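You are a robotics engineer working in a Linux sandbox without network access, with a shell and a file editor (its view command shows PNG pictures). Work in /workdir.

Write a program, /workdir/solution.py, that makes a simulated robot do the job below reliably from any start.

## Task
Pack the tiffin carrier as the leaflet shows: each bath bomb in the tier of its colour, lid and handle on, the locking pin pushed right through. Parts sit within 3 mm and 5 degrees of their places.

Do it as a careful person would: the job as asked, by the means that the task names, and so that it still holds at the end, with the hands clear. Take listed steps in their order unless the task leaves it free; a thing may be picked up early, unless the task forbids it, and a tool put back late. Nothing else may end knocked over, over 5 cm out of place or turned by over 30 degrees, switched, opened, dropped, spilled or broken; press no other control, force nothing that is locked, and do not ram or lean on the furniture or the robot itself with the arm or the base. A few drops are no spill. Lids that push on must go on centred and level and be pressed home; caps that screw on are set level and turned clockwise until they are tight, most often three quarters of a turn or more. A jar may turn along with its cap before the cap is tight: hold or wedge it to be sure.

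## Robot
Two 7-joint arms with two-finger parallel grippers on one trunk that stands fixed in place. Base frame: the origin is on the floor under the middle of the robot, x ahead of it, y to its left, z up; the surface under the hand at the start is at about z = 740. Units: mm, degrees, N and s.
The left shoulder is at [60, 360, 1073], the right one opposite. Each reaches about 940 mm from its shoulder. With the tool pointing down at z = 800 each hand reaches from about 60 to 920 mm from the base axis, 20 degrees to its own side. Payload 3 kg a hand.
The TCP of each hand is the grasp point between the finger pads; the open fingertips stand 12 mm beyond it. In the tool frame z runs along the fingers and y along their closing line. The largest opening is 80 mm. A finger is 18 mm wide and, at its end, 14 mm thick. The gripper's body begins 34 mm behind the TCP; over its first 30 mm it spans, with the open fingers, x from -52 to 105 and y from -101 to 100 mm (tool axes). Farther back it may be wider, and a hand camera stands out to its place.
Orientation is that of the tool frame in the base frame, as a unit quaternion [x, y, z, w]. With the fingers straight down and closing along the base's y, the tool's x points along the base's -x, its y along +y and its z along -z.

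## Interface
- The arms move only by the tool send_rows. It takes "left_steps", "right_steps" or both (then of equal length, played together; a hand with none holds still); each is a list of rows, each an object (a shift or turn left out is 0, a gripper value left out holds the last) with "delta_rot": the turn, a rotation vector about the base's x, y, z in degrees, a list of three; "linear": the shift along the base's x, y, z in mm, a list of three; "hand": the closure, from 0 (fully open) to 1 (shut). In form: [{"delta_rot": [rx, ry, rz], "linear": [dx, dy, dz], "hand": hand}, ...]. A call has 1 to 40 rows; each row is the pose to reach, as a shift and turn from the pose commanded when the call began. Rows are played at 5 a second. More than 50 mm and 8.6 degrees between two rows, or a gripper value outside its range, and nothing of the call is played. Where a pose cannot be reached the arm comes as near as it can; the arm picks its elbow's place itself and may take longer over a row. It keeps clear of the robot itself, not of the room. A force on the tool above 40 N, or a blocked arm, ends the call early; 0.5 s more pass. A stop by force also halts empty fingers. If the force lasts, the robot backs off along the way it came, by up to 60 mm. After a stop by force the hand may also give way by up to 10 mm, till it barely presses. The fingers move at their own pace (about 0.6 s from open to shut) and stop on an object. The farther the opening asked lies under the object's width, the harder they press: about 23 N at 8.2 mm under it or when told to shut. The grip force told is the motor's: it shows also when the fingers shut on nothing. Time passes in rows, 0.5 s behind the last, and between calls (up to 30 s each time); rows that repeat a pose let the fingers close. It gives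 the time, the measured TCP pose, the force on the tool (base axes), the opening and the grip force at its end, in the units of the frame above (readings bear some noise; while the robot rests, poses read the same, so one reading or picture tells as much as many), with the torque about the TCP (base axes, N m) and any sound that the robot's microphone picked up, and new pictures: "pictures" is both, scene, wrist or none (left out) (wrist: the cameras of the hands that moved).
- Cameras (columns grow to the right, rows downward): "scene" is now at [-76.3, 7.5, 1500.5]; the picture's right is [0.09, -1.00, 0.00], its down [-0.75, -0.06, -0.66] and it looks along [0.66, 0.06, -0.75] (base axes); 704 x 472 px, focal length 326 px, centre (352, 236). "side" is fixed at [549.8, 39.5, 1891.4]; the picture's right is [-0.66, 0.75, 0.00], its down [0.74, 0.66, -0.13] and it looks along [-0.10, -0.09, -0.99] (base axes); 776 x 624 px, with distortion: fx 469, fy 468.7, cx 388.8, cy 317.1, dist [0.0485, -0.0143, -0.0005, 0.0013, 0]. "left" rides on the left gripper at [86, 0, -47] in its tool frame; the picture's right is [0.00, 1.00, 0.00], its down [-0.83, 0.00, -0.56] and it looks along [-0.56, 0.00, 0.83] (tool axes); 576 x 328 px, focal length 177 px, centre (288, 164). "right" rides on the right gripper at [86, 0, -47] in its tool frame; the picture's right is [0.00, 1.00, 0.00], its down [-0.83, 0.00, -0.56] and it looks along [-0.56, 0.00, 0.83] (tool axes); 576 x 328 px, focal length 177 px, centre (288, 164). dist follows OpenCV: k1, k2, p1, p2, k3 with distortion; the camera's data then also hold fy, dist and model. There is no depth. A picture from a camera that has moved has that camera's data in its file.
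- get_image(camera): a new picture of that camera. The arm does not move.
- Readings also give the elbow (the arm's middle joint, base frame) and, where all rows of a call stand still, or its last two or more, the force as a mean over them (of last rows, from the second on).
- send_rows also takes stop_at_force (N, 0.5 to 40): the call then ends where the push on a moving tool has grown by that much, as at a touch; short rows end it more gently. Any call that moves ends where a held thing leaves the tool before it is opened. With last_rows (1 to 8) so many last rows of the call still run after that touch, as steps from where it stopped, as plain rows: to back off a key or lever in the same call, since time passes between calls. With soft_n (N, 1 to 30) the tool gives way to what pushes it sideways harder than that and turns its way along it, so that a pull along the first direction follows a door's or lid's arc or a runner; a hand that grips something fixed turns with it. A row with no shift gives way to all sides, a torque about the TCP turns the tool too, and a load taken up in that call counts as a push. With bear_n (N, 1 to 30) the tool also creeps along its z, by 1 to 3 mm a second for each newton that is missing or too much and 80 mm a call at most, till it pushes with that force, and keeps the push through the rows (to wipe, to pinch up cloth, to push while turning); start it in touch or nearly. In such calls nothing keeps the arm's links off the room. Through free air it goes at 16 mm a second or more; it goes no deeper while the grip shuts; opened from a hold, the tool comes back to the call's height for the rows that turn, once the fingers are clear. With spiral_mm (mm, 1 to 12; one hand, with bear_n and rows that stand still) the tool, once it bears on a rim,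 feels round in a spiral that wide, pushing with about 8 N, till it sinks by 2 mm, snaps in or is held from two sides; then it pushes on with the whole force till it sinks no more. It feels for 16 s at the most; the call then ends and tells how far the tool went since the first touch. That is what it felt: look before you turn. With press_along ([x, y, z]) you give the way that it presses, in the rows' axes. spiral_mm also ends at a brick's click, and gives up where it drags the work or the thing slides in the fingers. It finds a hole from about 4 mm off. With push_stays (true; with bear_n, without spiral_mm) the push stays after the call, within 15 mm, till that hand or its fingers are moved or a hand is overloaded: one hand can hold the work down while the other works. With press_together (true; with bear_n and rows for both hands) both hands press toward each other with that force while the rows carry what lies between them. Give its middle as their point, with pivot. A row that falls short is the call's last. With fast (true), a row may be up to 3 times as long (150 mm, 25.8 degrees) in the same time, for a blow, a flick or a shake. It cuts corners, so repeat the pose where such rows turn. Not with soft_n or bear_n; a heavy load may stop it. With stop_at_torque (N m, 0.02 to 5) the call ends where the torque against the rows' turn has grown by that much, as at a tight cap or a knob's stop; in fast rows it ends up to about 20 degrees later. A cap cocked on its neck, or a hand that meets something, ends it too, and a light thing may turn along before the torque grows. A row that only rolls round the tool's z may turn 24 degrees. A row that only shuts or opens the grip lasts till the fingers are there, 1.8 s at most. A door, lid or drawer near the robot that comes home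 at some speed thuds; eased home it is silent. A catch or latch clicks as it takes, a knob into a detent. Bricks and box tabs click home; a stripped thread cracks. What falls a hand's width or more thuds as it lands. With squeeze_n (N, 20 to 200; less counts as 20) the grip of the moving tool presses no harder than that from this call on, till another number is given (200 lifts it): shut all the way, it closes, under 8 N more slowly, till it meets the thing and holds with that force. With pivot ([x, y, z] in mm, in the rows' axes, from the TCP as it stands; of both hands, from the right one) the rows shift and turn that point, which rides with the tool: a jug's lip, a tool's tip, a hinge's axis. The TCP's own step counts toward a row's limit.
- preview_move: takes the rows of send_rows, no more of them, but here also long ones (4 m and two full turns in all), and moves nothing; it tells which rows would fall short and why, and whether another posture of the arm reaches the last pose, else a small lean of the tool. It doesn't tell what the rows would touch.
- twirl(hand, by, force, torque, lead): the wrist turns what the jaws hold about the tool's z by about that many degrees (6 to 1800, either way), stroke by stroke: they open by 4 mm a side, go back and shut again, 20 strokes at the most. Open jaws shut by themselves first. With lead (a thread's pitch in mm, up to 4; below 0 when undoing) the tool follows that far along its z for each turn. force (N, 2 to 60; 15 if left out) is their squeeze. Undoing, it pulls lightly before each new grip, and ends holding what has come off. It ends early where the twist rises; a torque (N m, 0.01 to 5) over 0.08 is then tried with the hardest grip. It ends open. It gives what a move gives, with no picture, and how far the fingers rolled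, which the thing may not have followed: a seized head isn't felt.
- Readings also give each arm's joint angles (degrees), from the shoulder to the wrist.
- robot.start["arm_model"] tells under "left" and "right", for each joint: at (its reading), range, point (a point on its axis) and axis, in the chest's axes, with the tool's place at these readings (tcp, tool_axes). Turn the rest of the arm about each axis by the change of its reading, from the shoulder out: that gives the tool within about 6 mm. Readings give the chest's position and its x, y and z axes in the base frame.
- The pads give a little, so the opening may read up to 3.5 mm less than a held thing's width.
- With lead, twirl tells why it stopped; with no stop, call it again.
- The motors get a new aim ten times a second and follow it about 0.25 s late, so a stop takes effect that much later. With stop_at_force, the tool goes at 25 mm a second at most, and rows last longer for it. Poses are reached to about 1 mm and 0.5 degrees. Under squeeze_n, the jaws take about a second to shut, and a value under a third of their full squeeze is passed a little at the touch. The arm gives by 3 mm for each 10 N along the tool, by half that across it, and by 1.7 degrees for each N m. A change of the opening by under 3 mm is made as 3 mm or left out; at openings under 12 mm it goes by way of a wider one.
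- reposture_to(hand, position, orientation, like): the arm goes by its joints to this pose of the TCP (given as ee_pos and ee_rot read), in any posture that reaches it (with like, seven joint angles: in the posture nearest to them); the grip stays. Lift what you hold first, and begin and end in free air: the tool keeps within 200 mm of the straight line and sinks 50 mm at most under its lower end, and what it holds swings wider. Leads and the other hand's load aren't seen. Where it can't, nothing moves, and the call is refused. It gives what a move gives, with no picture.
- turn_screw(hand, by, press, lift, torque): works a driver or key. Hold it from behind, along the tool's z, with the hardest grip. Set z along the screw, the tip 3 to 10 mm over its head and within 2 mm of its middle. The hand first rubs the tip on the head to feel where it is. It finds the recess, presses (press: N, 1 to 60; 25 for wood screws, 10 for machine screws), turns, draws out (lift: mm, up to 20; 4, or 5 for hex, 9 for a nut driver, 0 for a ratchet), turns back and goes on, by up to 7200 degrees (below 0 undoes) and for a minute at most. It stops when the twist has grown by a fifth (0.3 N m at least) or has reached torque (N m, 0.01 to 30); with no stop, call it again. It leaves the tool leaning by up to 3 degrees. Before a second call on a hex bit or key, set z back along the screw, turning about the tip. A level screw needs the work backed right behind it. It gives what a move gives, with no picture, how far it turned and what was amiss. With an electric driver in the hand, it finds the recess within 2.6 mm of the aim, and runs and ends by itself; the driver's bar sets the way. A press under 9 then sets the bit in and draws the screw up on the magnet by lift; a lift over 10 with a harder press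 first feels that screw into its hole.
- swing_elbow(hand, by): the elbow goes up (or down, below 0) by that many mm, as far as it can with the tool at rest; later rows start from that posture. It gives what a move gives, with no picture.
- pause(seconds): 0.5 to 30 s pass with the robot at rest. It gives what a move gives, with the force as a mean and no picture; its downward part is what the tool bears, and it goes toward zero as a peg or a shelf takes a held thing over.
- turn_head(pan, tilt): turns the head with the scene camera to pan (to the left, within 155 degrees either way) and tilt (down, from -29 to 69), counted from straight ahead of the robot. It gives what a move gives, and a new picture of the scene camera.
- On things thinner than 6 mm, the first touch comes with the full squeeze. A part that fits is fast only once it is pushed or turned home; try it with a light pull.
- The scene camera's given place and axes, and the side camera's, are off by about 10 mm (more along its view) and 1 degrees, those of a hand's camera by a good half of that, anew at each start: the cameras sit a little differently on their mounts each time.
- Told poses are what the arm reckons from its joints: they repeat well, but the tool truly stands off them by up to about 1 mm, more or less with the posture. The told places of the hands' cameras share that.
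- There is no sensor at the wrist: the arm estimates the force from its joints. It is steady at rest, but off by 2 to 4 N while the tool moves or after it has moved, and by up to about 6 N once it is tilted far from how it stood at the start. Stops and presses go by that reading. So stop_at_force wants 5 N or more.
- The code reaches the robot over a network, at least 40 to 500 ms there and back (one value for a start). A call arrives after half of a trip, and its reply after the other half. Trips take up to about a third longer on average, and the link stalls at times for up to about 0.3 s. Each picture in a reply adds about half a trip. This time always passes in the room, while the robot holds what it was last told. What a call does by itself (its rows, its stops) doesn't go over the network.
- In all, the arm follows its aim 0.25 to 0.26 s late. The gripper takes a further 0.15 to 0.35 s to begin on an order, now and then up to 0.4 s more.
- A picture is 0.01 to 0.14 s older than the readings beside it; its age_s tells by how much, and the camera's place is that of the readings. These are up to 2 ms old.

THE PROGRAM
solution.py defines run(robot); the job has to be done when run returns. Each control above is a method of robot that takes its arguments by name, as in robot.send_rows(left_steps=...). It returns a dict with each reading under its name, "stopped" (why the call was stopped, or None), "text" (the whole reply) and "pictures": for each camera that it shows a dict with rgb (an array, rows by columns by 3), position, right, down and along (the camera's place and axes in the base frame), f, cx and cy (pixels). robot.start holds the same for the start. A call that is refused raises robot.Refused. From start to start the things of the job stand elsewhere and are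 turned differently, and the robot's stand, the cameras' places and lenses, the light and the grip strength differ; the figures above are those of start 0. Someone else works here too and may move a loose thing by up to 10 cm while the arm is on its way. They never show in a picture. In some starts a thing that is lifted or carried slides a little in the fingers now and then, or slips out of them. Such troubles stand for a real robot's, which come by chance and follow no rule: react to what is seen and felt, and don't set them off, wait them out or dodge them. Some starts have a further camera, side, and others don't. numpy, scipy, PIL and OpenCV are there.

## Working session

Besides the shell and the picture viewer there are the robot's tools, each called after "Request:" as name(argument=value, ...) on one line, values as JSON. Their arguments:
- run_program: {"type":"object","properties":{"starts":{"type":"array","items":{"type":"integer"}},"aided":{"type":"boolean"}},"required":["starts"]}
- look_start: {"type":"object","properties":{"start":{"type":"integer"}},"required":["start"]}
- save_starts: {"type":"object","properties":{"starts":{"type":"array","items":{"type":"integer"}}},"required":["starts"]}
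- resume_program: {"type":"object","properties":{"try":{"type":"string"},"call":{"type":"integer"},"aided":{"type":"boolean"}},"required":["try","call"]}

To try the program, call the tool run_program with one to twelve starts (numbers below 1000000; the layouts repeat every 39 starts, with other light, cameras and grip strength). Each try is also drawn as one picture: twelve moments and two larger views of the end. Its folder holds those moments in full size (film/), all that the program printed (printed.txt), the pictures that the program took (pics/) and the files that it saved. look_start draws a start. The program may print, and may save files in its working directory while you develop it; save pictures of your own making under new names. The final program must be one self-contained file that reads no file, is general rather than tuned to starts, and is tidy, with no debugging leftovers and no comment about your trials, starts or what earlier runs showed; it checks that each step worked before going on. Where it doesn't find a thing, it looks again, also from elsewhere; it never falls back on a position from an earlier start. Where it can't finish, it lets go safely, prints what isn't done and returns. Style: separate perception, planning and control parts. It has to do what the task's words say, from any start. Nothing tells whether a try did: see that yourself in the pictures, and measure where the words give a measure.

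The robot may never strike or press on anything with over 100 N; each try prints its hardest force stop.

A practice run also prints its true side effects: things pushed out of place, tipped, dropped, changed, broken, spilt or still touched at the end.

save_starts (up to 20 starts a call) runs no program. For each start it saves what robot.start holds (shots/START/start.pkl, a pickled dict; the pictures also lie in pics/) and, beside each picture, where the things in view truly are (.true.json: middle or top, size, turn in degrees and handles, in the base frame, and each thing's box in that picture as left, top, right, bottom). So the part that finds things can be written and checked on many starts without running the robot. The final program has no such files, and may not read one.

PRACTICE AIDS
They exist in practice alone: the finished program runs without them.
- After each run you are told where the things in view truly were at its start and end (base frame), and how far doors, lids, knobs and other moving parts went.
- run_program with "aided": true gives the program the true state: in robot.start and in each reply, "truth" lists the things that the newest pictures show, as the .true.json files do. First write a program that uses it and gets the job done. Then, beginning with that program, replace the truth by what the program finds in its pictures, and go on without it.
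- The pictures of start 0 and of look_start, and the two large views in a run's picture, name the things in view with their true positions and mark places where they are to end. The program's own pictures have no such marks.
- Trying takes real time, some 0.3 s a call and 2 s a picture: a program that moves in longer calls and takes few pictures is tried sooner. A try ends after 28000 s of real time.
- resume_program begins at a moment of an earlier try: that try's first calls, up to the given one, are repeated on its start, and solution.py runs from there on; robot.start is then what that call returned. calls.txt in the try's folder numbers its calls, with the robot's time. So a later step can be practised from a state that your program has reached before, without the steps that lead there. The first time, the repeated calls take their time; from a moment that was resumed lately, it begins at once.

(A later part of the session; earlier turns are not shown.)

```bash
cd /workdir && cat src/c_scene.py
```

```text
# How far a fit may move a thing, in mm and degrees along and about its parent's axes.
STANDING = np.array([4, 4, 0.05, 0.02, 0.02, 4])
LOOSE = np.array([3, 3, 3, 3, 3, 3])
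PLAY = np.array([0.7, 0.7, 0.1, 0.1, 0.1, 1.5])  # of a part on its seat
GRIPPED = np.array([1.2, 1.5, 2.5, 2, 3, 1.5])
# The share of a thing's outline that has to lie on edges of the picture: anywhere, and where it is expected.
SEEN, FAINT = 0.45, 0.33
CLEAR, CERTAIN = 0.6, 0.72  # the same where any pose is open, and where no other pose need be tried
LEAST_OUTLINE = 20  # with fewer points of its outline in view, a thing counts as out of sight


class Scene:
    """All things of the job, and the means to find them and to measure their poses in pictures."""

    def __init__(self):
        self.frame, self.lid, self.handle, self.pin = make_frame(), make_lid(), make_handle(), make_pin()
        self.rest, self.leaflet = make_rest(), make_leaflet()
        self.tiers, self.bombs = [make_tier(c) for c in COLOURS], [make_bomb(c) for c in COLOURS]
        self.parts = [*self.tiers, *self.bombs, self.lid, self.frame, self.handle, self.pin]
        self.things = [*self.parts, self.rest, self.leaflet]

    def known(self):
        return [thing for thing in self.things if thing.known]

    def members(self, thing):
        """The thing and all that it carries."""
        return [member for member in self.known() if thing in member.lineage]

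    def held(self):
        return next((part for part in self.parts if part.parent in HANDS), None)

    def slack(self, thing, views):
        """Height and lean are left to a fit only where they are open, and on the table only with several pictures."""
        if thing is self.pin and all(view.hand == thing.parent for view in views):
            return GRIPPED * (1, 1, 0.4, 1, 0.1, 1)  # its own hand's camera sees it edge on
        if thing.parent in HANDS:
            return GRIPPED
        return LOOSE if thing.parent is self.frame or (len(views) > 2 if thing.perches else not thing.level) else STANDING

    def fit(self, views, things, reaches=(4, 2.5, 1.5), calibrate=False):
        """Moves the things till their outlines lie on the pictures' edges; with calibrate the cameras' mounts, too.

        Every picture but the last is allowed a small error of its arm's pose, and every part they carry its play."""
        eyes = list({view.eye for view in views}) if calibrate else []
        riders = [member for thing in things for member in self.members(thing) if member not in things]
        slots = {item: 6 * k + np.arange(6) for k, item in enumerate([*things, *riders, *eyes, *views])}
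        spreads = [self.slack(thing, views) for thing in things] + [PLAY] * len(riders) + [np.repeat((6.0, 0.7), 3)] * len(eyes)
        total = np.zeros(6 * len(slots))
        for view in views:
            doubt = 1 if calibrate else 0.001 if view is views[-1] else 1 if view.hand == views[-1].hand else 3
            spreads.append(np.repeat((0.35, 0.05), 3) * doubt)
            total[slots[view]] = view.arm_error
        stiffness = np.concatenate(spreads) ** -2.0
        for thing in things:
            if thing.parent in HANDS:
                total[slots[thing]] = difference(thing.pose @ inv(thing.gripped), np.eye(4))
        for reach in reaches:
            contours = [Contour(view, member, self.known()) for view in views for member in (*things, *riders)]
            terms = [self.linearised(contour, reach, slots) for contour in contours if len(contour) >= 5]
            step = np.zeros_like(total)
            for tolerance in (reach, reach / 2, reach / 3, reach / 4):
                matrix, pull = np.diag(stiffness), -stiffness * total
                for columns, slopes, offsets, weights in terms:
                    weights = weights / (1 + ((offsets - slopes @ step[columns]) / tolerance) ** 2) / 0.8 ** 2
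                    # An outline that is half a pixel too wide or too narrow all round says little about the range.
                    weighted = (slopes - weights @ slopes / (weights.sum() + 0.5 ** -2)) * weights[:, None]
                    matrix[np.ix_(columns, columns)] += weighted.T @ slopes
                    pull[columns] += weighted.T @ offsets
                step = np.linalg.solve(matrix, pull)
            for thing, spread in zip(things, spreads):
                pivot = np.eye(4) if thing.parent in HANDS else thing.pose
                motion = step[slots[thing]] * ((1, 1, 0, 0, 0, 1) if spread is STANDING else 1)
                thing.pose = moved(pivot, motion) @ inv(pivot) @ thing.pose
            for eye in eyes:
                eye.correction = moved(eye.correction, step[slots[eye]])
            for view in views:
                view.nudge(step[slots[view]])
            for item in (*things, *eyes, *views):
                total[slots[item]] += step[slots[item]]

    @staticmethod
    def linearised(contour, reach, slots):
        """A contour's offsets from the picture's edges, and how they change with the unknowns that bear on them."""
        view = contour.view
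        points, gradients = contour.gradients()
        blocks = {}
        for thing in filter(slots.__contains__, contour.thing.lineage):
            parent = thing.parent_pose(view.tools)
            blocks[thing] = levers(points, gradients, parent, (parent if thing.parent in HANDS else view.place(thing))[:3, 3])
        if view.eye in slots:
            blocks[view.eye] = -levers(points, gradients, view.told, view.camera[:3, 3])
        if contour.thing.holder != view.hand:
            blocks[view] = -levers(points, gradients, np.eye(4), view.camera[:3, 3])
        return np.concatenate([slots[item] for item in blocks]), np.hstack(list(blocks.values())), *contour.measure(reach)

    def support(self, views, thing, tolerance=1.5):
        """The share of the visible outline of a thing and its load that lies on edges, and that outline's length."""
        hits = length = 0
        for view, member in itertools.product(views, self.members(thing)):
            contour = Contour(view, member, self.known())
            if len(contour):
                offsets, weights = contour.measure(max(2, tolerance))
                hits, length = hits + ((np.abs(offsets) < tolerance) & (weights > 0.25)).sum(), length + len(contour)
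        return hits / (length + 5), length

    def likeness(self, thing):
        """The thing with its load as one body, whose topmost member comes first."""
        members = self.members(thing)
        if len(members) <= 1:
            return thing
        tools = dict.fromkeys(HANDS, np.eye(4))
        frames = {member: inv(thing.placed(tools)) @ member.placed(tools) for member in members}
        members.sort(key=lambda member: -carry(frames[member], member.solids[0].centre)[2])
        solids = [solid.at(frames[member]) for member in members if member not in self.bombs for solid in member.solids]
        return Thing(thing.name, solids, twins=thing.twins)

    def adopt(self, views, thing, matches, tries=3):
        """Fits the thing from the likeliest of some (score, pose). Leaves it at the best, and gives its support."""
        matches, best = sorted(matches, key=lambda match: -match[0])[:tries], (0.0, 0.0, None)
        for score, thing.pose in matches:
            if score > 0.6 * matches[0][0]:
                self.fit(views, [thing], (6, 4, 2.5))
                if thing in self.tiers and thing.parent is None:
                    thing.pose = thing.pose @ spin(Z, lug_bearing(views, thing))
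                    self.fit(views, [thing], (2,))
                share, length = self.support(views, thing, 2)
                share *= length >= LEAST_OUTLINE and not self.mistaken(views, thing, share)
                best = max(best, (share * score, share, thing.pose), key=lambda match: match[0])
        thing.pose = best[2]
        return best[1]

    def mistaken(self, views, thing, share):
        """Whether a round part was fitted to a spot of the table where the pictures show another that looks much the same."""
        radii = {part: np.ptp(part.corners[:, 1]) / 2 for part in (*self.bombs, *self.tiers, self.frame)
                 if part.known and part.parent is None and abs(part.pose[2, 3] - TABLE) < 3}
        return thing in radii and any(
            rival is not thing and norm((rival.pose - thing.pose)[:2, 3]) < radius + radii[thing] - 8
            and self.support(views, rival, 3)[0] >= max(SEEN, 0.8 * share) for rival, radius in radii.items())

    def find(self, views, thing, around=None, radius=150, least=SEEN):
        """Seeks a thing on the table, everywhere or near a point. Gives its support; if that is too low, 0 and no change."""
        before, body = (thing.parent, thing.pose), self.likeness(thing)
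        thing.parent = None
        starts = sightings(views, body, (*thing.stances, *thing.perches), around, radius)
        share = self.adopt(views, thing, [climb(views, body, start, scatter_on_table) for start in starts])
        if share < least:
            thing.parent, thing.pose, share = *before, 0.0
        return share

    def find_fallen(self, views, part, around, least):
        """Like find, for a part that may lean, lie on its side or rest on another thing."""
        before, body = (part.parent, part.pose), self.likeness(part)
        part.parent = None
        starts = sightings(views, body, [shift(z=height) for height in range(5, 200, 20)], around, 250)
        climbs = sorted((climb(views, body, start, scatter_freely) for start in starts), key=lambda match: -match[0])
        turns = [np.eye(4)] + [spin(Z, yaw) @ spin(X, 90) for yaw in range(0, 360, 30)]
        poses, spots, centre = [], [], body.solids[0].centre
        for _, found in climbs:
            if len(spots) < 3 and all(norm(carry(found, centre) - spot) > 15 for spot in spots):
                spots.append(carry(found, centre))
                poses += [found] + [pose(spots[-1]) @ turn @ pose(-centre) for turn in turns]
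        # Upside down a round part looks much the same, so the more upright pose is preferred.
        matches = [(1 + 0.1 * placed[2, 2], placed) for placed in poses if placed[2, 2] > -0.5 or part.perches]
        share = self.adopt(views, part, matches, len(matches))
        if share < least:
            part.parent, part.pose, share = *before, 0.0
        return share

    def find_on_way(self, views, part, way, least):
        """Like find, for a part that has left the hand on its way into the frame, wherever on that way it rests."""
        def support_at(placed):
            part.pose = placed
            return self.support(views, part, 2)[0]

        before, part.parent = (part.parent, part.pose), self.frame
        part.pose = max(leg(way[1], way[-1], 2.5), key=support_at)
        share, length = self.track(views, part)
        if share < least or length < LEAST_OUTLINE:
            part.parent, part.pose, share = *before, 0.0
        return share

    def find_again(self, views, part, around, way):
        """Seeks a lost part, given the way on which it was last bound for the frame. Gives whether it is found.

        Two pictures may agree that it lies in a tier, on that way or on the table; any other pose takes three."""
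        if len(views) < 2:
            return False
        before = part.parent, part.pose
        for tier in self.empty_tiers(views[-1]) if part in self.bombs else ():
            spots = [part.pose[:3, 3] for view in views[-2:] if self.find_in_tier(view, part, tier)]
            if len(spots) == 2 and norm(spots[1] - spots[0]) < 4:
                return True
            part.parent, part.pose = before
        share = self.find_on_way(views[-3:], part, way, SEEN) if way else 0
        share = self.find(views[-6:], part, around, least=max(SEEN, share + 0.1)) or share
        if share >= CERTAIN or len(views) < 3:
            return share >= CERTAIN
        if part.grasps and self.find_fallen(views[-3:], part, around, max(CLEAR, share + 0.1)):
            in_frame = inv(self.frame.pose) @ part.pose
            if way and min(norm((in_frame - stop)[:3] @ (*part.middle, 1)) for stop in leg(way[1], way[-1], 5)) < 12:
                part.parent, part.pose = self.frame, in_frame
            return True
        return share > 0

    def find_leaflet(self, views):
        """The leaflet stands behind the work and faces the robot. Its white alone doesn't tell it from a wall."""
        spots = np.array([shift(x, y, TABLE) @ spin(Z, yaw)
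                          for x in range(600, 950, 7) for y in range(-300, 401, 50) for yaw in range(-114, -65, 4)])
        starts = spots[np.argsort(-resemblance(views, self.leaflet, spots))[:3]]
        self.adopt(views, self.leaflet, [climb(views, self.leaflet, start, scatter_on_table) for start in starts])

    def track(self, views, thing, drag=0):
        """Measures a thing that should be close to where it is believed, and gives its support and its outline's length.

        It may also have been dragged a part of the given way, or have slid down in the fingers; a tier on the table may
        have its lugs elsewhere. A fit from such a start has to be clearly the better one."""
        before, best = (thing.pose, thing.gripped), (-1,)
        if thing.parent in HANDS:
            drag = views[-1].tools[thing.parent][2, :3] * -14
        trials = [(np.eye(4), (2.5, 1.5), 1.2), (np.eye(4), (6, 4, 2.5, 1.5), 1)]
        if norm(drag) > 5:
            trials += [(pose(drag * part), (4, 2.5, 1.5), 1) for part in (0.25, 0.5, 0.75, 1)]
        if thing in self.tiers and thing.parent is None:
            trials.append((thing.pose @ spin(Z, lug_bearing(views, thing)) @ inv(thing.pose), (4, 2.5, 1.5), 1))
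        for motion, reaches, favour in trials:
            thing.pose, thing.gripped = (motion @ start for start in before)
            self.fit(views, [thing], reaches)
            share, length = self.support(views, thing)
            best = max(best, (favour * share ** 2 * length, share, length, thing.pose, thing.gripped), key=lambda t: t[0])
            if share > 0.85 and length > 60:
                break
        _, share, length, *fitted = best
        thing.pose, thing.gripped = fitted if share >= FAINT and length >= LEAST_OUTLINE else before
        return share, length

    def reconsider(self, views, part):
        """A fall may have left a part leaning, or turned it over. It is taken to have, if that fits clearly better."""
        share = self.track(views, part)[0]
        best, trials = (max(CLEAR, share + 0.1), part.solids, part.pose), [(part.solids, shift(z=1) @ part.pose)]
        if part in self.tiers:
            trials.append((part.solids, part.pose @ turned_over(TIER_RIM)))
        if part in self.bombs:  # it is handled the same either way up
            trials.append(([solid.at(turned_over(BOMB_TOP)) for solid in part.solids], part.pose))
        for part.solids, part.pose in trials:
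            best = max(best, (self.track(views, part)[0], part.solids, part.pose), key=lambda trial: trial[0])
        _, part.solids, part.pose = best

    def empty_tiers(self, view):
        """Yields the tiers that are believed empty and that the picture shows from close above."""
        for tier in self.tiers:
            if self.members(tier) == [tier] and tier.holder is None:
                sight = (view.camera - view.place(tier))[:3, 3]
                if norm(sight) < 330 and angle_between(sight, Z) < 45 and self.track([view], tier)[0] >= SEEN:
                    yield tier

    def find_in_tier(self, view, bomb, tier):
        """Seeks a bath bomb on a tier's floor, where either face shows as a bright disc of its colour."""
        cell, others, seat = 0.5, [thing for thing in self.known() if thing is not bomb], tier.pose
        if tier.parent is self.frame:  # it has some play on its seat, and the bath bomb's place counts from its rim
            self.fit([view], [tier], (2.5, 1.5))
        placed, tier.pose = view.place(tier), seat
        grid = np.mgrid[-50:50:cell, -50:50:cell].transpose(1, 2, 0)
        points = carry(placed, np.dstack([grid, np.full(grid.shape[:2], TIER_FLOOR + BOMB_TOP - 1)]))
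        pixels, ranges = view.project(points), norm(points - view.camera[:3, 3], axis=-1)[::4, ::4]
        clear = view.trace(pixels[::4, ::4].reshape(-1, 2), others)[0].reshape(ranges.shape) > ranges
        clear = cv2.erode(np.kron(clear, np.ones((4, 4))) * sample(view.open_sight, pixels), np.ones((9, 9)))
        colour, radii = bomb.solids[0].material, norm(np.mgrid[-60:61, -60:61], axis=0) * cell
        coloured = 1 if colour == tier.solids[0].material else view.shows(colour, pixels)
        brightness = np.log(sample(view.rgb, pixels).max(-1) * coloured + 10)

        def mean(inner, outer):
            ring = ((radii >= inner) & (radii < outer)).astype(float)
            return cv2.filter2D(brightness * clear, -1, ring) / (cv2.filter2D(clear, -1, ring) + 1e-6)

        score = np.maximum(*(mean(edge - 2.5, edge) - mean(edge, edge + 2.5) for edge in (23.5, 25)))
        best = np.unravel_index((score * (norm(grid, axis=-1) < 18)).argmax(), score.shape)
        found = score[best] > 0.28
        if found:
            bomb.parent, bomb.pose = tier, shift(*grid[best], TIER_FLOOR)
        return found

    def find_in_hand(self, views, part):
        """Seeks a part that may have slid or turned between the fingers."""
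        before, body = part.pose, self.likeness(part)
        body.parent = part.parent
        score, part.gripped = climb(views, body, before, scatter_in_grip)
        found = self.adopt(views, part, [(score, part.gripped)]) >= SEEN
        part.pose = part.gripped = part.pose if found else before
        return found


@lru_cache(32)
def probes(thing):
    """For each material of a thing, points just inside and well outside its edges, with weights of either sign."""
    groups, rng = {}, np.random.default_rng(0)
    for solid in thing.solids:
        start, end, first, second = solid.edges
        pick = rng.choice(len(start), 200, p=norm(end - start, axis=1) / norm(end - start, axis=1).sum())
        middle, outward = (start + end)[pick] / 2, unit(first + second)[pick]
        depth = np.clip(0.25 * solid.radius, 5, 25)
        inner = middle - outward * min(0.4 * thickness(solid), depth)
        outer = middle + outward * depth
        free = np.min([part.distance(outer) for part in thing.solids if part.material == solid.material], 0) > depth / 2
        count = int(np.clip(solid.radius * 1.2, 8, 70))
        groups.setdefault(solid.material, []).append(np.stack([inner[free][:count], outer[free][:count]], 1))
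    pairs = {material: np.vstack(group) for material, group in groups.items()}
    shares = unit([len(pair) ** 0.25 for pair in pairs.values()]) ** 2
    return [(material, pair.reshape(-1, 3), np.tile((1, -1), len(pair)) * share / len(pair))
            for (material, pair), share in zip(pairs.items(), shares)]


def thickness(solid):
    return np.ptp(solid.corners @ solid.planes[:, :3].T, axis=0).min()


def resemblance(views, thing, poses):
    """For each pose, how much more the thing's inside than its surroundings look like its materials."""
    total = np.zeros(len(poses))
    for view in views:
        frames = (inv(view.camera) @ thing.parent_pose(view.tools) @ poses).astype(np.float32)
        for material, points, weights in probes(thing):
            local = points.astype(np.float32) @ frames[:, :3, :3].transpose(0, 2, 1) + frames[:, None, :3, 3]
            total += view.shows(material, view.pixels(local)) @ weights
    return total


def sightings(views, thing, stances, around, radius):
    """Yields a pose for each stance and each spot of the table over which the pictures show the thing's main material."""
    mark, cell = thing.solids[0], 5.0
    grid = np.mgrid[150:1150:cell, -650:750:cell].transpose(1, 2, 0)
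    for stance in stances:
        centre = carry(stance, mark.centre)
        points = np.dstack([grid, np.full(grid.shape[:2], TABLE + centre[2])])
        pixels = [view.project(points) for view in views]
        votes = sum(view.shows(mark.material, at) for view, at in zip(views, pixels))
        votes /= sum(sample(view.open_sight, at) for view, at in zip(views, pixels)) + 0.5
        size = 0.5 * mark.radius / cell
        votes = cv2.GaussianBlur(votes, (0, 0), size) - cv2.GaussianBlur(votes, (0, 0), 2 * size)
        if around is not None:
            votes[norm(grid - around[:2], axis=-1) > radius] = 0
        peaks = (votes == cv2.dilate(votes, np.ones((7, 7)))) & (votes > max(0.3 * votes.max(), 0.01))
        for spot in grid[peaks][np.argsort(-votes[peaks])[:4]]:
            yield shift(*(spot - centre[:2]), TABLE) @ stance


def scatter_freely(thing, poses, scale, rng, shifts=(1, 1, 1), turns=(1, 1, 1)):
    """The poses, shifted and turned at random about the thing's main solid."""
    mark, count = thing.solids[0], len(poses)
    angles = rng.normal(0, np.where(rng.random((count, 1)) < scale, 120, 10 * scale), (count, 3)) * turns
    centres = poses[:, :3] @ (*mark.centre, 1) + rng.normal(0, scale * (4 + 0.15 * mark.radius), (count, 3)) * shifts
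    poses[:, :3, :3] = Rotation.from_rotvec(angles, degrees=True).as_matrix() @ poses[:, :3, :3]
    poses[:, :3, 3] = centres - poses[:, :3, :3] @ mark.centre
    return poses


scatter_on_table = partial(scatter_freely, shifts=(1, 1, 0), turns=(0, 0, 1))


def scatter_in_grip(thing, poses, scale, rng):
    """The poses, slid and turned at random in the plane of the finger pads."""
    steps = rng.normal(0, scale, (len(poses), 6)) * (5, 0.5, 5, 2, 12, 2)
    poses[:, :3] = Rotation.from_rotvec(steps[:, 3:], degrees=True).as_matrix() @ poses[:, :3]
    poses[:, :3, 3] += steps[:, :3]
    return poses


def climb(views, thing, start, scatter):
    """A random search from a pose toward more resemblance. Gives the best score and its pose."""
    rng, poses = np.random.default_rng(0), start[None]
    for scale in (1, 0.7, 0.5, 0.3, 0.15):
        parents = poses[rng.integers(len(poses), size=100 if thing.twins is ROUND else 240)]
        trials = np.vstack([poses, scatter(thing, parents, scale, rng)])
        scores = resemblance(views, thing, trials)
        poses = trials[np.argsort(-scores)[:8]]
    return scores.max(), poses[0]


def lug_bearing(views, tier):
    """How far the tier's lugs stand turned from where they are believed. They show as pairs of brass specks."""
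    angles, body, total = np.radians(np.arange(0, 360, 2)), Solid("", disc(0, TIER_RIM + 1, 45.5)), np.zeros(180)
    rings = np.array([np.column_stack([radius * np.cos(angles), radius * np.sin(angles), np.full(180, height)])
                      for radius in (48, 50, 52) for height in (28, 32)])
    for view in views:
        frame = view.place(tier)
        eye, pixels = carry(inv(frame), view.camera[:3, 3]), view.project(carry(frame, rings))
        clear = np.isinf(body.first_hit(eye, unit(rings.reshape(-1, 3) - eye))).reshape(-1, 180)
        clear &= sample(view.open_sight, pixels) > 0.99
        logs = np.log(sample(view.rgb, pixels) + 8)
        specks = np.minimum(norm(logs - median_filter(logs, (1, 21, 1), mode="wrap"), axis=-1), 0.5)
        specks *= clear * view.shows("brass", pixels)
        total += (specks - clear * specks.sum() / max(clear.sum(), 1)).mean(0) * min(1, 200 / norm(eye)) ** 2
    total = total[:90] + total[90:]
    return wrap(2.0 * (sum(np.roll(total, step) for step in (-6, -5, 5, 6)) - total).argmax(), 180)
```

```bash
cd /workdir && cat src/e_planning.py
```

```text
Step = namedtuple("Step", "part target ways free tolerance press drop marks", defaults=(1.0, 0.0, ()))
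Step.__doc__ = """A part goes to its seat on a target (None: the table) along one of the ways, each a list of stops in the
target's frame. At the first stops it is still free, and is aligned within the tolerance; from there it goes straight
on, guided by the target, and is pressed so many mm beyond the last stop, or let go there to drop so many mm.
The marks are the points of the part that a second camera should watch."""
SEATED = (2.7, 3.5)  # mm and degrees
LIFT = 35  # how far a part is first raised
RISES = (0, 20, 45, 90, 150, 220, 300)  # by which a route may run higher than its ends
OFF_CENTRE = 2.5  # with a bath bomb that far from the middle of the pads, the fingers would jam in the tier
ELBOW_PLAY = 15  # the arm picks its elbow's place itself, so its wrist may stand that far from where it is planned


def ways_along(part, *paths):
    return [[stop @ twin for stop in path] for path in paths for twin in part.twins]


def leaflet_steps(scene):
    """The job's steps in their order."""
    def stacking(part, level):
        # A part is aligned over the uprights, again with its lugs just above their tops, and then goes down between them.
        seat, entry = FRAME_RIM - TIER_FOOT + level * (TIER_RIM - TIER_FOOT), UPRIGHT_TOP - LUG_BOTTOM + 5
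        sinking = [shift(z=height) for height in (UPRIGHT_TOP + 14, entry, entry - 15, seat)]
        return Step(part, scene.frame, ways_along(part, sinking), 2, 1.5, marks=[(44, 0, 5), (-44, 0, 5)])

    steps = []
    for level, (bomb, tier) in enumerate(zip(scene.bombs, scene.tiers)):
        drop = BOMB_GRIP / 2  # deeper in the tier the fingers would have no room to open
        lowering = [shift(z=height) for height in (TIER_RIM + 20, TIER_FLOOR + drop)]
        steps += [Step(bomb, tier, ways_along(bomb, lowering), 1, 1.2, 0, drop), stacking(tier, level)]
    capping = [shift(z=height) for height in (UPRIGHT_TOP + 15, UPRIGHT_TOP + 3, UPRIGHT_TOP - 8, HANDLE_SEAT)]
    depths = (-18, -3, 14, 45, 80, SHAFT)
    threading = [[end @ shift(depth - SHAFT - SOCKET_FACE, 0, UPRIGHT_HOLE) for depth in depths] for end in TWOFOLD]
    sockets, shaft = [X * SOCKET_FACE, X * -SOCKET_FACE], [X * SHAFT * share for share in (0.4, 0.6, 0.8, 1)]
    return steps + [stacking(scene.lid, len(scene.tiers)),
                    Step(scene.handle, scene.frame, ways_along(scene.handle, capping), 2, 1.0, marks=sockets),
                    Step(scene.pin, scene.frame, ways_along(scene.pin, *threading), 1, 0.8, marks=shaft)]


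def offset(part, placed, wanted):
    """How far a part is from a pose, in mm at its farthest corner."""
    return norm(carry(placed, part.corners) - carry(wanted, part.corners), axis=1).max()


def seated(step):
    """Whether the step's part lies on its target, on its seat."""
    if step.part.parent is not step.target:
        return False
    misses = np.array([difference(step.part.pose @ shift(z=step.drop), way[-1]) for way in step.ways])
    if len(step.part.twins) > 2:  # a turn about its own axis makes no odds
        axis = difference(step.part.twins[1], step.part.twins[0])[3:]
        misses[:, 3:] = np.cross(misses[:, 3:], unit(axis))
    return (norm(misses.reshape(-1, 2, 3), axis=2) < SEATED).all(1).any()


def parking(hand):
    return from_above((400, 430 if hand == "left" else -430, 1330))


def survey_poses(hand):
    side = 1 if hand == "left" else -1
    spots = ((400, 330, 0), (520, 400, -70), (620, 200, -170), (540, 80, -90), (440, 40, 10), (520, 130, 80))
    return [from_above((x, side * y, TABLE + 320), side * yaw) for x, y, yaw in spots]


def facing(point, yaw, tilt, distance):
    """The tool's pose from which its camera looks at a point, along that bearing."""
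    tool = from_above((0, 0, 0), yaw, tilt)
    return pose(point - carry(tool @ CAMERA, Z * distance)) @ tool


def other(hand):
    return HANDS[hand == "left"]


def backed_off(tool, distance=55):
    return tool @ shift(z=-distance)


def label(tool):
    return (tool.round(2) + 0.0).tobytes()


class Room:
    """A snapshot of all that one arm has to keep clear of."""

    def __init__(self, kinematics, points, other_arm):
        self.kinematics, self.points = kinematics, points.T.copy()
        centres, radii = other_arm
        self.other_centres, self.other_radii = centres.reshape(-1, 3), np.tile(radii, len(centres))
        self.tall_points = points[points[:, 2] > TABLE + 60][::3]
        self.postures, self.ratings = {}, {}

    def gap(self, solids, frames, enough=30.0, least=-np.inf):
        """The smallest distance to the table or a thing, up to enough. It ends early once that falls under least."""
        corners, result = np.vstack([solid.corners for solid in solids]), enough
        for frame in frames:
            outline = carry(frame, corners)
            result = min(result, outline[:, 2].min() - TABLE)
            near = frame[:3, :3].T @ (within(self.points, outline, result) - frame[:3, 3:])
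            for solid in solids if near.size else ():
                result = solid.distance(within(near, solid.corners, result).T).min(initial=result)
            if result < least:
                break
        return result

    def link_gap(self, joints):
        """The smallest distance of the links to the other arm and to tall things, and of the hand to its column."""
        arm = self.kinematics
        centres, radii = arm.spheres(joints)

        def gap(links, others, other_radii):
            return (norm(centres[:, links, None] - others, axis=-1) - radii[links, None] - other_radii).min(initial=np.inf)

        return min(gap(arm.MOVING, self.other_centres, self.other_radii), gap(arm.FOREARM, self.tall_points, ELBOW_PLAY),
                   gap(arm.HAND, centres[:, None, arm.COLUMN], radii[arm.COLUMN]))

    def crowding(self, tool, joints, opening):
        """A cost for how little room the hand and the arm have at a pose; infinite if they touch anything."""
        key = label(tool), opening
        if key not in self.ratings:
            gaps = np.array([self.gap(fingers(opening), [tool]), self.gap(PALM, [tool]) - 3, self.link_gap(joints) - 5])
            self.ratings[key] = np.inf if gaps.min() <= 0 else np.clip(1 - gaps / (8, 20, 30), 0, 1) ** 2 @ (3, 5, 3)
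        return self.ratings[key]

    def best(self, options):
        """Rates options of (handicap, tool poses, openings). Gives the cheapest one's index and its cost."""
        labels = [[label(tool) for tool in tools] for _, tools, _ in options]
        unsolved = {key: tool for keys, option in zip(labels, options) for key, tool in zip(keys, option[1])
                    if key not in self.postures}
        if unsolved:
            targets = np.array(list(unsolved.values()))
            joints, strain = self.kinematics.solve(targets)
            self.postures.update(zip(unsolved, np.column_stack([joints, strain + self.kinematics.doubts(targets)])))
        postures = [np.array([self.postures[key] for key in keys]) for keys in labels]
        floors = [option[0] + rows[:, 7].max() + rows[:, 7].mean() + np.ptp(rows[:, 6]) / 180
                  for option, rows in zip(options, postures)]
        choice, cost = None, np.inf
        for index in np.argsort(floors):
            if floors[index] >= cost:
                break
            worst = 0.0
            for tool, joints, opening in zip(options[index][1], postures[index][:, :7], options[index][2]):
                worst = max(worst, self.crowding(tool, joints, opening))
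                if floors[index] + worst >= cost:
                    break
            else:
                choice, cost = index, floors[index] + worst
        return choice, cost

    def reachable(self, poses):
        joints, strain = self.kinematics.solve(poses)
        return np.isfinite(strain).all() and np.abs(np.diff(joints, axis=0)).max(initial=0) < 40 and self.link_gap(joints) > 0

    def route(self, start, end, solids, courses, hazard):
        """Legs that lead straight up, across and straight down, at the least cost in effort, hazard and closeness to things.

        A course is an effort, the two rises and the points on the way across. Gives None if all are barred."""
        lowest = min(0.0, self.gap(solids, [start]) - 1, self.gap(solids, [end]) - 1)

        @lru_cache(None)
        def vertical(at_end, rise):
            foot = end if at_end else start
            poses = leg(foot, shift(z=rise) @ foot)
            return not rise or (self.gap(solids, poses, 1, lowest) >= lowest and self.reachable(poses))

        best, cost = None, np.inf
        for (effort, up, down, via), winding in itertools.product(sorted(courses), (0, 1)):
            if effort >= cost:
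                break
            top_start, top_end = shift(z=up) @ start, shift(z=down) @ end
            across = leg(top_start, top_end, 25 if via else 35, winding, via)
            effort += 50 * winding + hazard(across)
            if effort < cost and vertical(False, up) and vertical(True, down):
                least = max(5, 30 - 5.8 * (cost - effort) ** (1 / 6))
                gap = self.gap(solids, [top_end, top_start] + across, 30, least)
                if gap > least and self.reachable([top_start] + across):
                    best = [leg(start, top_start)] * bool(up) + [across] + [leg(top_end, end)] * bool(down)
                    cost = effort + ((30 - gap) / 5.8) ** 6
        return best


class Planner:
    """Chooses viewpoints and routes from the robot's readings and the scene as it is believed to be."""

    def __init__(self, rig, scene):
        self.rig, self.scene = rig, scene
        chest = pose(rig.reading["chest position"], np.transpose(rig.reading["chest axes"]))
        self.kinematics = {hand: Kinematics(rig.arm_model[hand], chest) for hand in HANDS}

    def posture(self, hand, tool):
        return self.kinematics[hand].solve([tool])[0][0]

    def twist(self, hand):
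        """By how many degrees the arm has drifted from the posture that is planned with, and by how many mm its elbow sank."""
        arm, joints, planned = self.kinematics[hand], self.rig.joints(hand), self.posture(hand, self.rig.tools[hand])
        return np.abs(planned - joints).max(), arm.elbow_height(planned) - arm.elbow_height(joints)

    def obstacles(self, without):
        """Points on all things but those that the given thing or hand carries."""
        clouds = [carry(thing.placed(self.rig.tools), thing.cloud) for thing in self.scene.known() if without not in thing.lineage]
        return np.vstack([np.zeros((0, 3))] + clouds)

    def parked(self, hand):
        return self.rig.miss(hand, parking(hand))[0] < 10

    def room(self, hand, without=None, parked=True):
        """What the hand has to keep clear of, with the other arm parked or where it is."""
        mate = other(hand)
        joints = self.posture(mate, parking(mate)) if parked and not self.parked(mate) else self.rig.joints(mate)
        return Room(self.kinematics[hand], self.obstacles(without or hand), self.kinematics[mate].spheres(joints))

    def route(self, hand, end):
        """The legs that take the hand to a pose.

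        A load is carried low, and so rather round the frame than over it, and not where it could roll off the table."""
        start, solids, load = self.rig.tools[hand], hand_solids(self.rig.openings[hand]), self.scene.held()
        courses, floor = [(up, down, ()) for up, down in itertools.product(RISES, repeat=2)], np.inf
        loaded = load and load.parent == hand
        if loaded:
            solids = solids + [Solid("load", carry(load.pose, load.corners))]
            floor = TABLE + start[2, 3] - carry(start @ load.pose, load.corners)[:, 2].min()
            ring = [(self.scene.frame.pose @ spin(Z, yaw) @ shift(radius))[:2, 3]
                    for yaw in range(0, 360, 30) for radius in (170, 260)]
            courses += [(up, down, ((*spot, start[2, 3] + up),))
                        for up, down, spot in itertools.product(RISES[:3], RISES[:3], ring)]

        def effort(up, down, via):
            corners = np.array([start[:3, 3], start[:3, 3] + Z * up, *via, end[:3, 3] + Z * down, end[:3, 3]])
            falls = (np.maximum(corners[:, 2] - floor, 0) / 100) ** 2
            return norm(np.diff(corners, axis=0), axis=1) @ (0.3 + (falls[1:] + falls[:-1]) / 2) + up / 10 + down / 10

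        def hazard(tools):
            inland = (np.array(tools) @ load.pose @ (*load.middle, 1))[:, 0] - NEAR_EDGE if loaded else np.inf
            return 75 * np.sum(np.clip(1 - inland / 140, 0, 2) ** 2)

        rated = [(effort(*course), *course) for course in courses]
        return self.room(hand, parked=False).route(start, end, solids, rated, hazard)

    def goal(self, step, stop):
        """Where the part is at a stop, in the base frame."""
        return stop if step.target is None else step.target.placed(self.rig.tools) @ stop

    def way_out(self, step):
        """The shift that draws the part straight back from its target, to some way behind its last free stop."""
        placed = step.part.placed(self.rig.tools)
        way = min(step.ways, key=lambda way: offset(step.part, placed, self.goal(step, way[-1])))
        free, seat = (self.goal(step, way[index])[:3, 3] for index in (step.free - 1, -1))
        return unit(free - seat) * max(0, (free - placed[:3, 3]) @ unit(free - seat) + 11)

    def taking(self, step, failures):
        """What to take next for the step, with which hand and how. If the step's target stands badly, it is that.

        A hand that keeps failing is used only if the other can't help."""
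        fresh = tuple(hand for hand in HANDS if sum(hand == tried for tried, _ in failures) < 3) or HANDS
        parts = (step.part, step.target) if step.target.standing else (step.target,)
        for hands, part in itertools.product(dict.fromkeys((fresh, HANDS)), parts):
            handling = Handling(self, step, part)
            for aim in handling.aims() if part.grasps else ():
                choice = handling.grasp_for(aim, hands, [grasp for _, grasp in failures])
                if choice:
                    return part, *choice
        return None

    def putting(self, step, grasp):
        """Where to put the part in hand for the step, or with no step just anywhere, and along which way."""
        handling = Handling(self, step, self.scene.held())
        for aim in handling.aims() if step else handling.lay_bys():
            way = handling.way_for(aim, grasp)
            if way:
                return aim, way
        return None

    def viewpoints(self, hands, point, yaws, tilts, distances):
        """Yields hands and poses that look at a point along about these bearings. Earlier values are preferred."""
        for hand in hands:
            room, opening = self.room(hand), round(self.rig.openings[hand])
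            for yaw in yaws:
                choices = itertools.product(*map(enumerate, ((0, 30, -30, 60, -60), tilts, distances)))
                options = [(i / 2 + j + 1.5 * k, [facing(point, yaw + turn, tilt, distance)], [opening])
                           for (i, turn), (j, tilt), (k, distance) in choices]
                index = room.best(options)[0]
                if index is not None:
                    yield hand, options[index][1][0]

    def close_ups(self, hand):
        """Yields poses for pictures from close by: of two plain parts, each from two sides."""
        scene, handy = self.scene, (500, 200 if hand == "left" else -200, TABLE)
        points = [carry(part.pose, Z * 20) for part in (*scene.tiers, scene.lid, scene.bombs[0]) if part.known]
        for point in sorted(points, key=lambda point: norm(point - handy))[:2]:
            yield from self.viewpoints([hand], point, (-70, 70), (0, 15), (125, 150, 200))

    def side_views(self, hand, placed):
        """Yields poses from which to look at a part's long sides, slantwise from above."""
        yaws = [bearing(placed[:, 0]) + turn for turn in (70, -70, 140, -140)]
        yield from itertools.islice(self.viewpoints([hand], placed[:3, 3], yaws, (10, 25, 0), (170, 210, 260)), 3)

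    def watch_posts(self, step, way):
        """Yields poses from which the other hand sees the step's marks across the plane of the pads, against the table."""
        rig, hand, leaflet = self.rig, step.part.parent, self.scene.leaflet
        first, last = (self.goal(step, stop) for stop in (way[0], way[-1]))
        centres, radii = self.kinematics[hand].spheres(rig.joints(hand))
        swept = np.vstack([centres + share * (last - first)[:3, 3] for share in (0, 0.5, 1)])
        room, options = Room(self.kinematics[other(hand)], self.obstacles(step.part), (swept, radii)), []
        screens = [solid.at(rig.tools[hand]) for solid in hand_solids(rig.openings[hand])]
        screens += [solid.at(leaflet.pose) for solid in leaflet.solids if leaflet.known]
        marks = carry(first, step.marks)
        for yaw, tilt, distance in itertools.product(range(0, 360, 20), (0, 15, 30), (170, 220, 280)):
            tool = facing(marks.mean(0), yaw, tilt, distance)
            *_, along, eye = (tool @ CAMERA)[:3].T
            rays, across = unit(marks - eye), abs(along @ rig.tools[hand][:3, 1])
            screened = np.isfinite([solid.first_hit(eye, rays) for solid in screens]).any(0).mean()
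            off_table = (eye[0] + (TABLE - eye[2]) * rays[:, 0] / rays[:, 2] < NEAR_EDGE).mean()
            if across > 0.35:
                options.append((distance / across / 40 + 15 * screened + 5 * off_table, [tool], [round(rig.openings[other(hand)])]))
        while (index := room.best(options)[0]) is not None:
            yield (tool := options[index][1][0])
            options = [option for option in options if angle_between(option[1][0][:3, 1], tool[:3, 1]) > 30]

    def lookouts(self, part=None, point=None):
        """Yields hands and poses from which to seek a part: around the point if there is one, then over all the table.

        While a hand holds something, only that hand looks. Near the frame it stays above all that may stand there unseen."""
        scene, load = self.scene, self.scene.held()
        hands = [load.parent] if load else HANDS if point is None or point[1] > 0 else HANDS[::-1]
        if point is not None:
            if part not in scene.bombs and scene.frame.known and norm(point - scene.frame.pose[:3, 3]) < 230:
                point = point + Z * 120
            yield from self.viewpoints(hands, point, (0, 100, -100), (0,), (240, 300, 380))
        for hand in hands:
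            for tool in survey_poses(hand):
                yield hand, tool


class Handling:
    """Weighs how a part can be taken and put down for a step: on its seat, or first on a lay-by on the table."""

    def __init__(self, planner, step, part):
        self.planner, self.step, self.part = planner, step, part
        self.rooms = {hand: planner.room(hand, part) for hand in HANDS}

    def placing(self, aim, way, grip, grasp):
        """The tool's poses and openings that take the part, held so, along a way and let go of it."""
        tools = [self.planner.goal(aim, stop) @ grip for stop in way]
        widths = [round(grasp.width)] * len(tools) + [round(grasp.width + grasp.release)] * 2
        return tools + [tools[-1], backed_off(tools[-1])], widths

    def grasp_for(self, aim, hands=HANDS, failed=()):
        """The hand and the grasp with which the part is best taken for the aim; None if there is none."""
        placed, options, grasps = self.part.placed(self.planner.rig.tools), [], []
        for grasp in grasps_in_tier(self.part) if self.part.parent in self.planner.scene.tiers else self.part.grasps:
            tool = placed @ grasp.tool
            if tool[2, 2] < -0.4 and min(carry(tool, solid.corners)[:, 2].min() for solid in hand_solids(grasp.opening)) > TABLE:
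                taking = [tool, backed_off(tool), shift(z=LIFT) @ tool]
                handicap = grasp.cost + 5 * sum(tried is grasp for tried in failed)
                for way in aim.ways:
                    tools, openings = self.placing(aim, way, grasp.tool, grasp)
                    options.append((handicap, taking + tools, [round(grasp.opening)] * 3 + openings))
                    grasps.append(grasp)
        choices = {hand: self.rooms[hand].best(options) for hand in hands}
        hand = min(hands, key=lambda hand: choices[hand][1])
        return None if choices[hand][0] is None else (hand, grasps[choices[hand][0]])

    def way_for(self, aim, grasp):
        """The best way for the part as it now sits in the hand; None if there is none."""
        hand, options = self.part.parent, []
        if aim.target in self.planner.scene.tiers and abs(self.part.pose[0, 3]) > OFF_CENTRE:
            return None
        for way in aim.ways:
            tools, openings = self.placing(aim, way, inv(self.part.pose), grasp)
            turn = norm(difference(tools[0], self.planner.rig.tools[hand])[3:])
            options.append((turn / 180, tools, [max(0, opening - 5) for opening in openings]))
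        index = self.rooms[hand].best(options)[0]
        return None if index is None else aim.ways[index]

    def lay_bys(self):
        """Yields aims that set the part down on free spots of the table, those between the two arms first."""
        part, spots = self.part, np.mgrid[340:700:20, -300:301:20].reshape(2, -1).T
        room = KDTree(self.planner.obstacles(part)[::5, :2]).query(spots)[0] - norm(part.corners - part.middle, axis=1).max()
        costs = np.where(room > 20, norm((spots - (480, 0)) / (2, 1), axis=1) - 3 * np.minimum(room, 70), np.inf)
        yaws = range(0, 1 if part.twins is ROUND else 180 if part.twins is TWOFOLD else 360, 45)
        drops = (0, 10) if part is self.planner.scene.pin else (0,)  # the fingers may reach below the pin
        stances = part.topples if part.overturned else (*part.stances, *part.topples)
        for _ in range(8):
            if np.isinf(costs.min()):
                return
            spot = spots[costs.argmin()]
            costs[norm(spots - spot, axis=1) < 70] = np.inf
            for drop, stance, yaw in itertools.product(drops, stances, yaws):
                turned = spin(Z, yaw) @ stance
                placed = shift(*(spot - carry(turned, part.middle)[:2]), TABLE + drop) @ turned
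                yield Step(part, None, ways_along(part, [shift(z=LIFT) @ placed, placed]), 1, 3, 0, drop)

    def serves(self, lay_by):
        """Whether the step could go on with the part, which may be the step's target, on that lay-by."""
        step, part, before = self.step, self.part, (self.part.parent, self.part.pose)
        part.parent, part.pose = None, shift(z=-lay_by.drop) @ lay_by.ways[0][-1]
        handling = self if part is step.part else Handling(self.planner, step, step.part)
        inside = step.part.parent is part  # then it is enough that a bath bomb can be lifted out
        choice = handling.grasp_for(step._replace(ways=[[step.part.pose]]) if inside else step)
        part.parent, part.pose = before
        return choice is not None

    def aims(self):
        if self.part is self.step.part:
            yield self.step
        if not self.part.overturned:
            yield from filter(self.serves, self.lay_bys())
        if self.part is self.step.target and not self.part.standing:
            yield from self.lay_bys()
```

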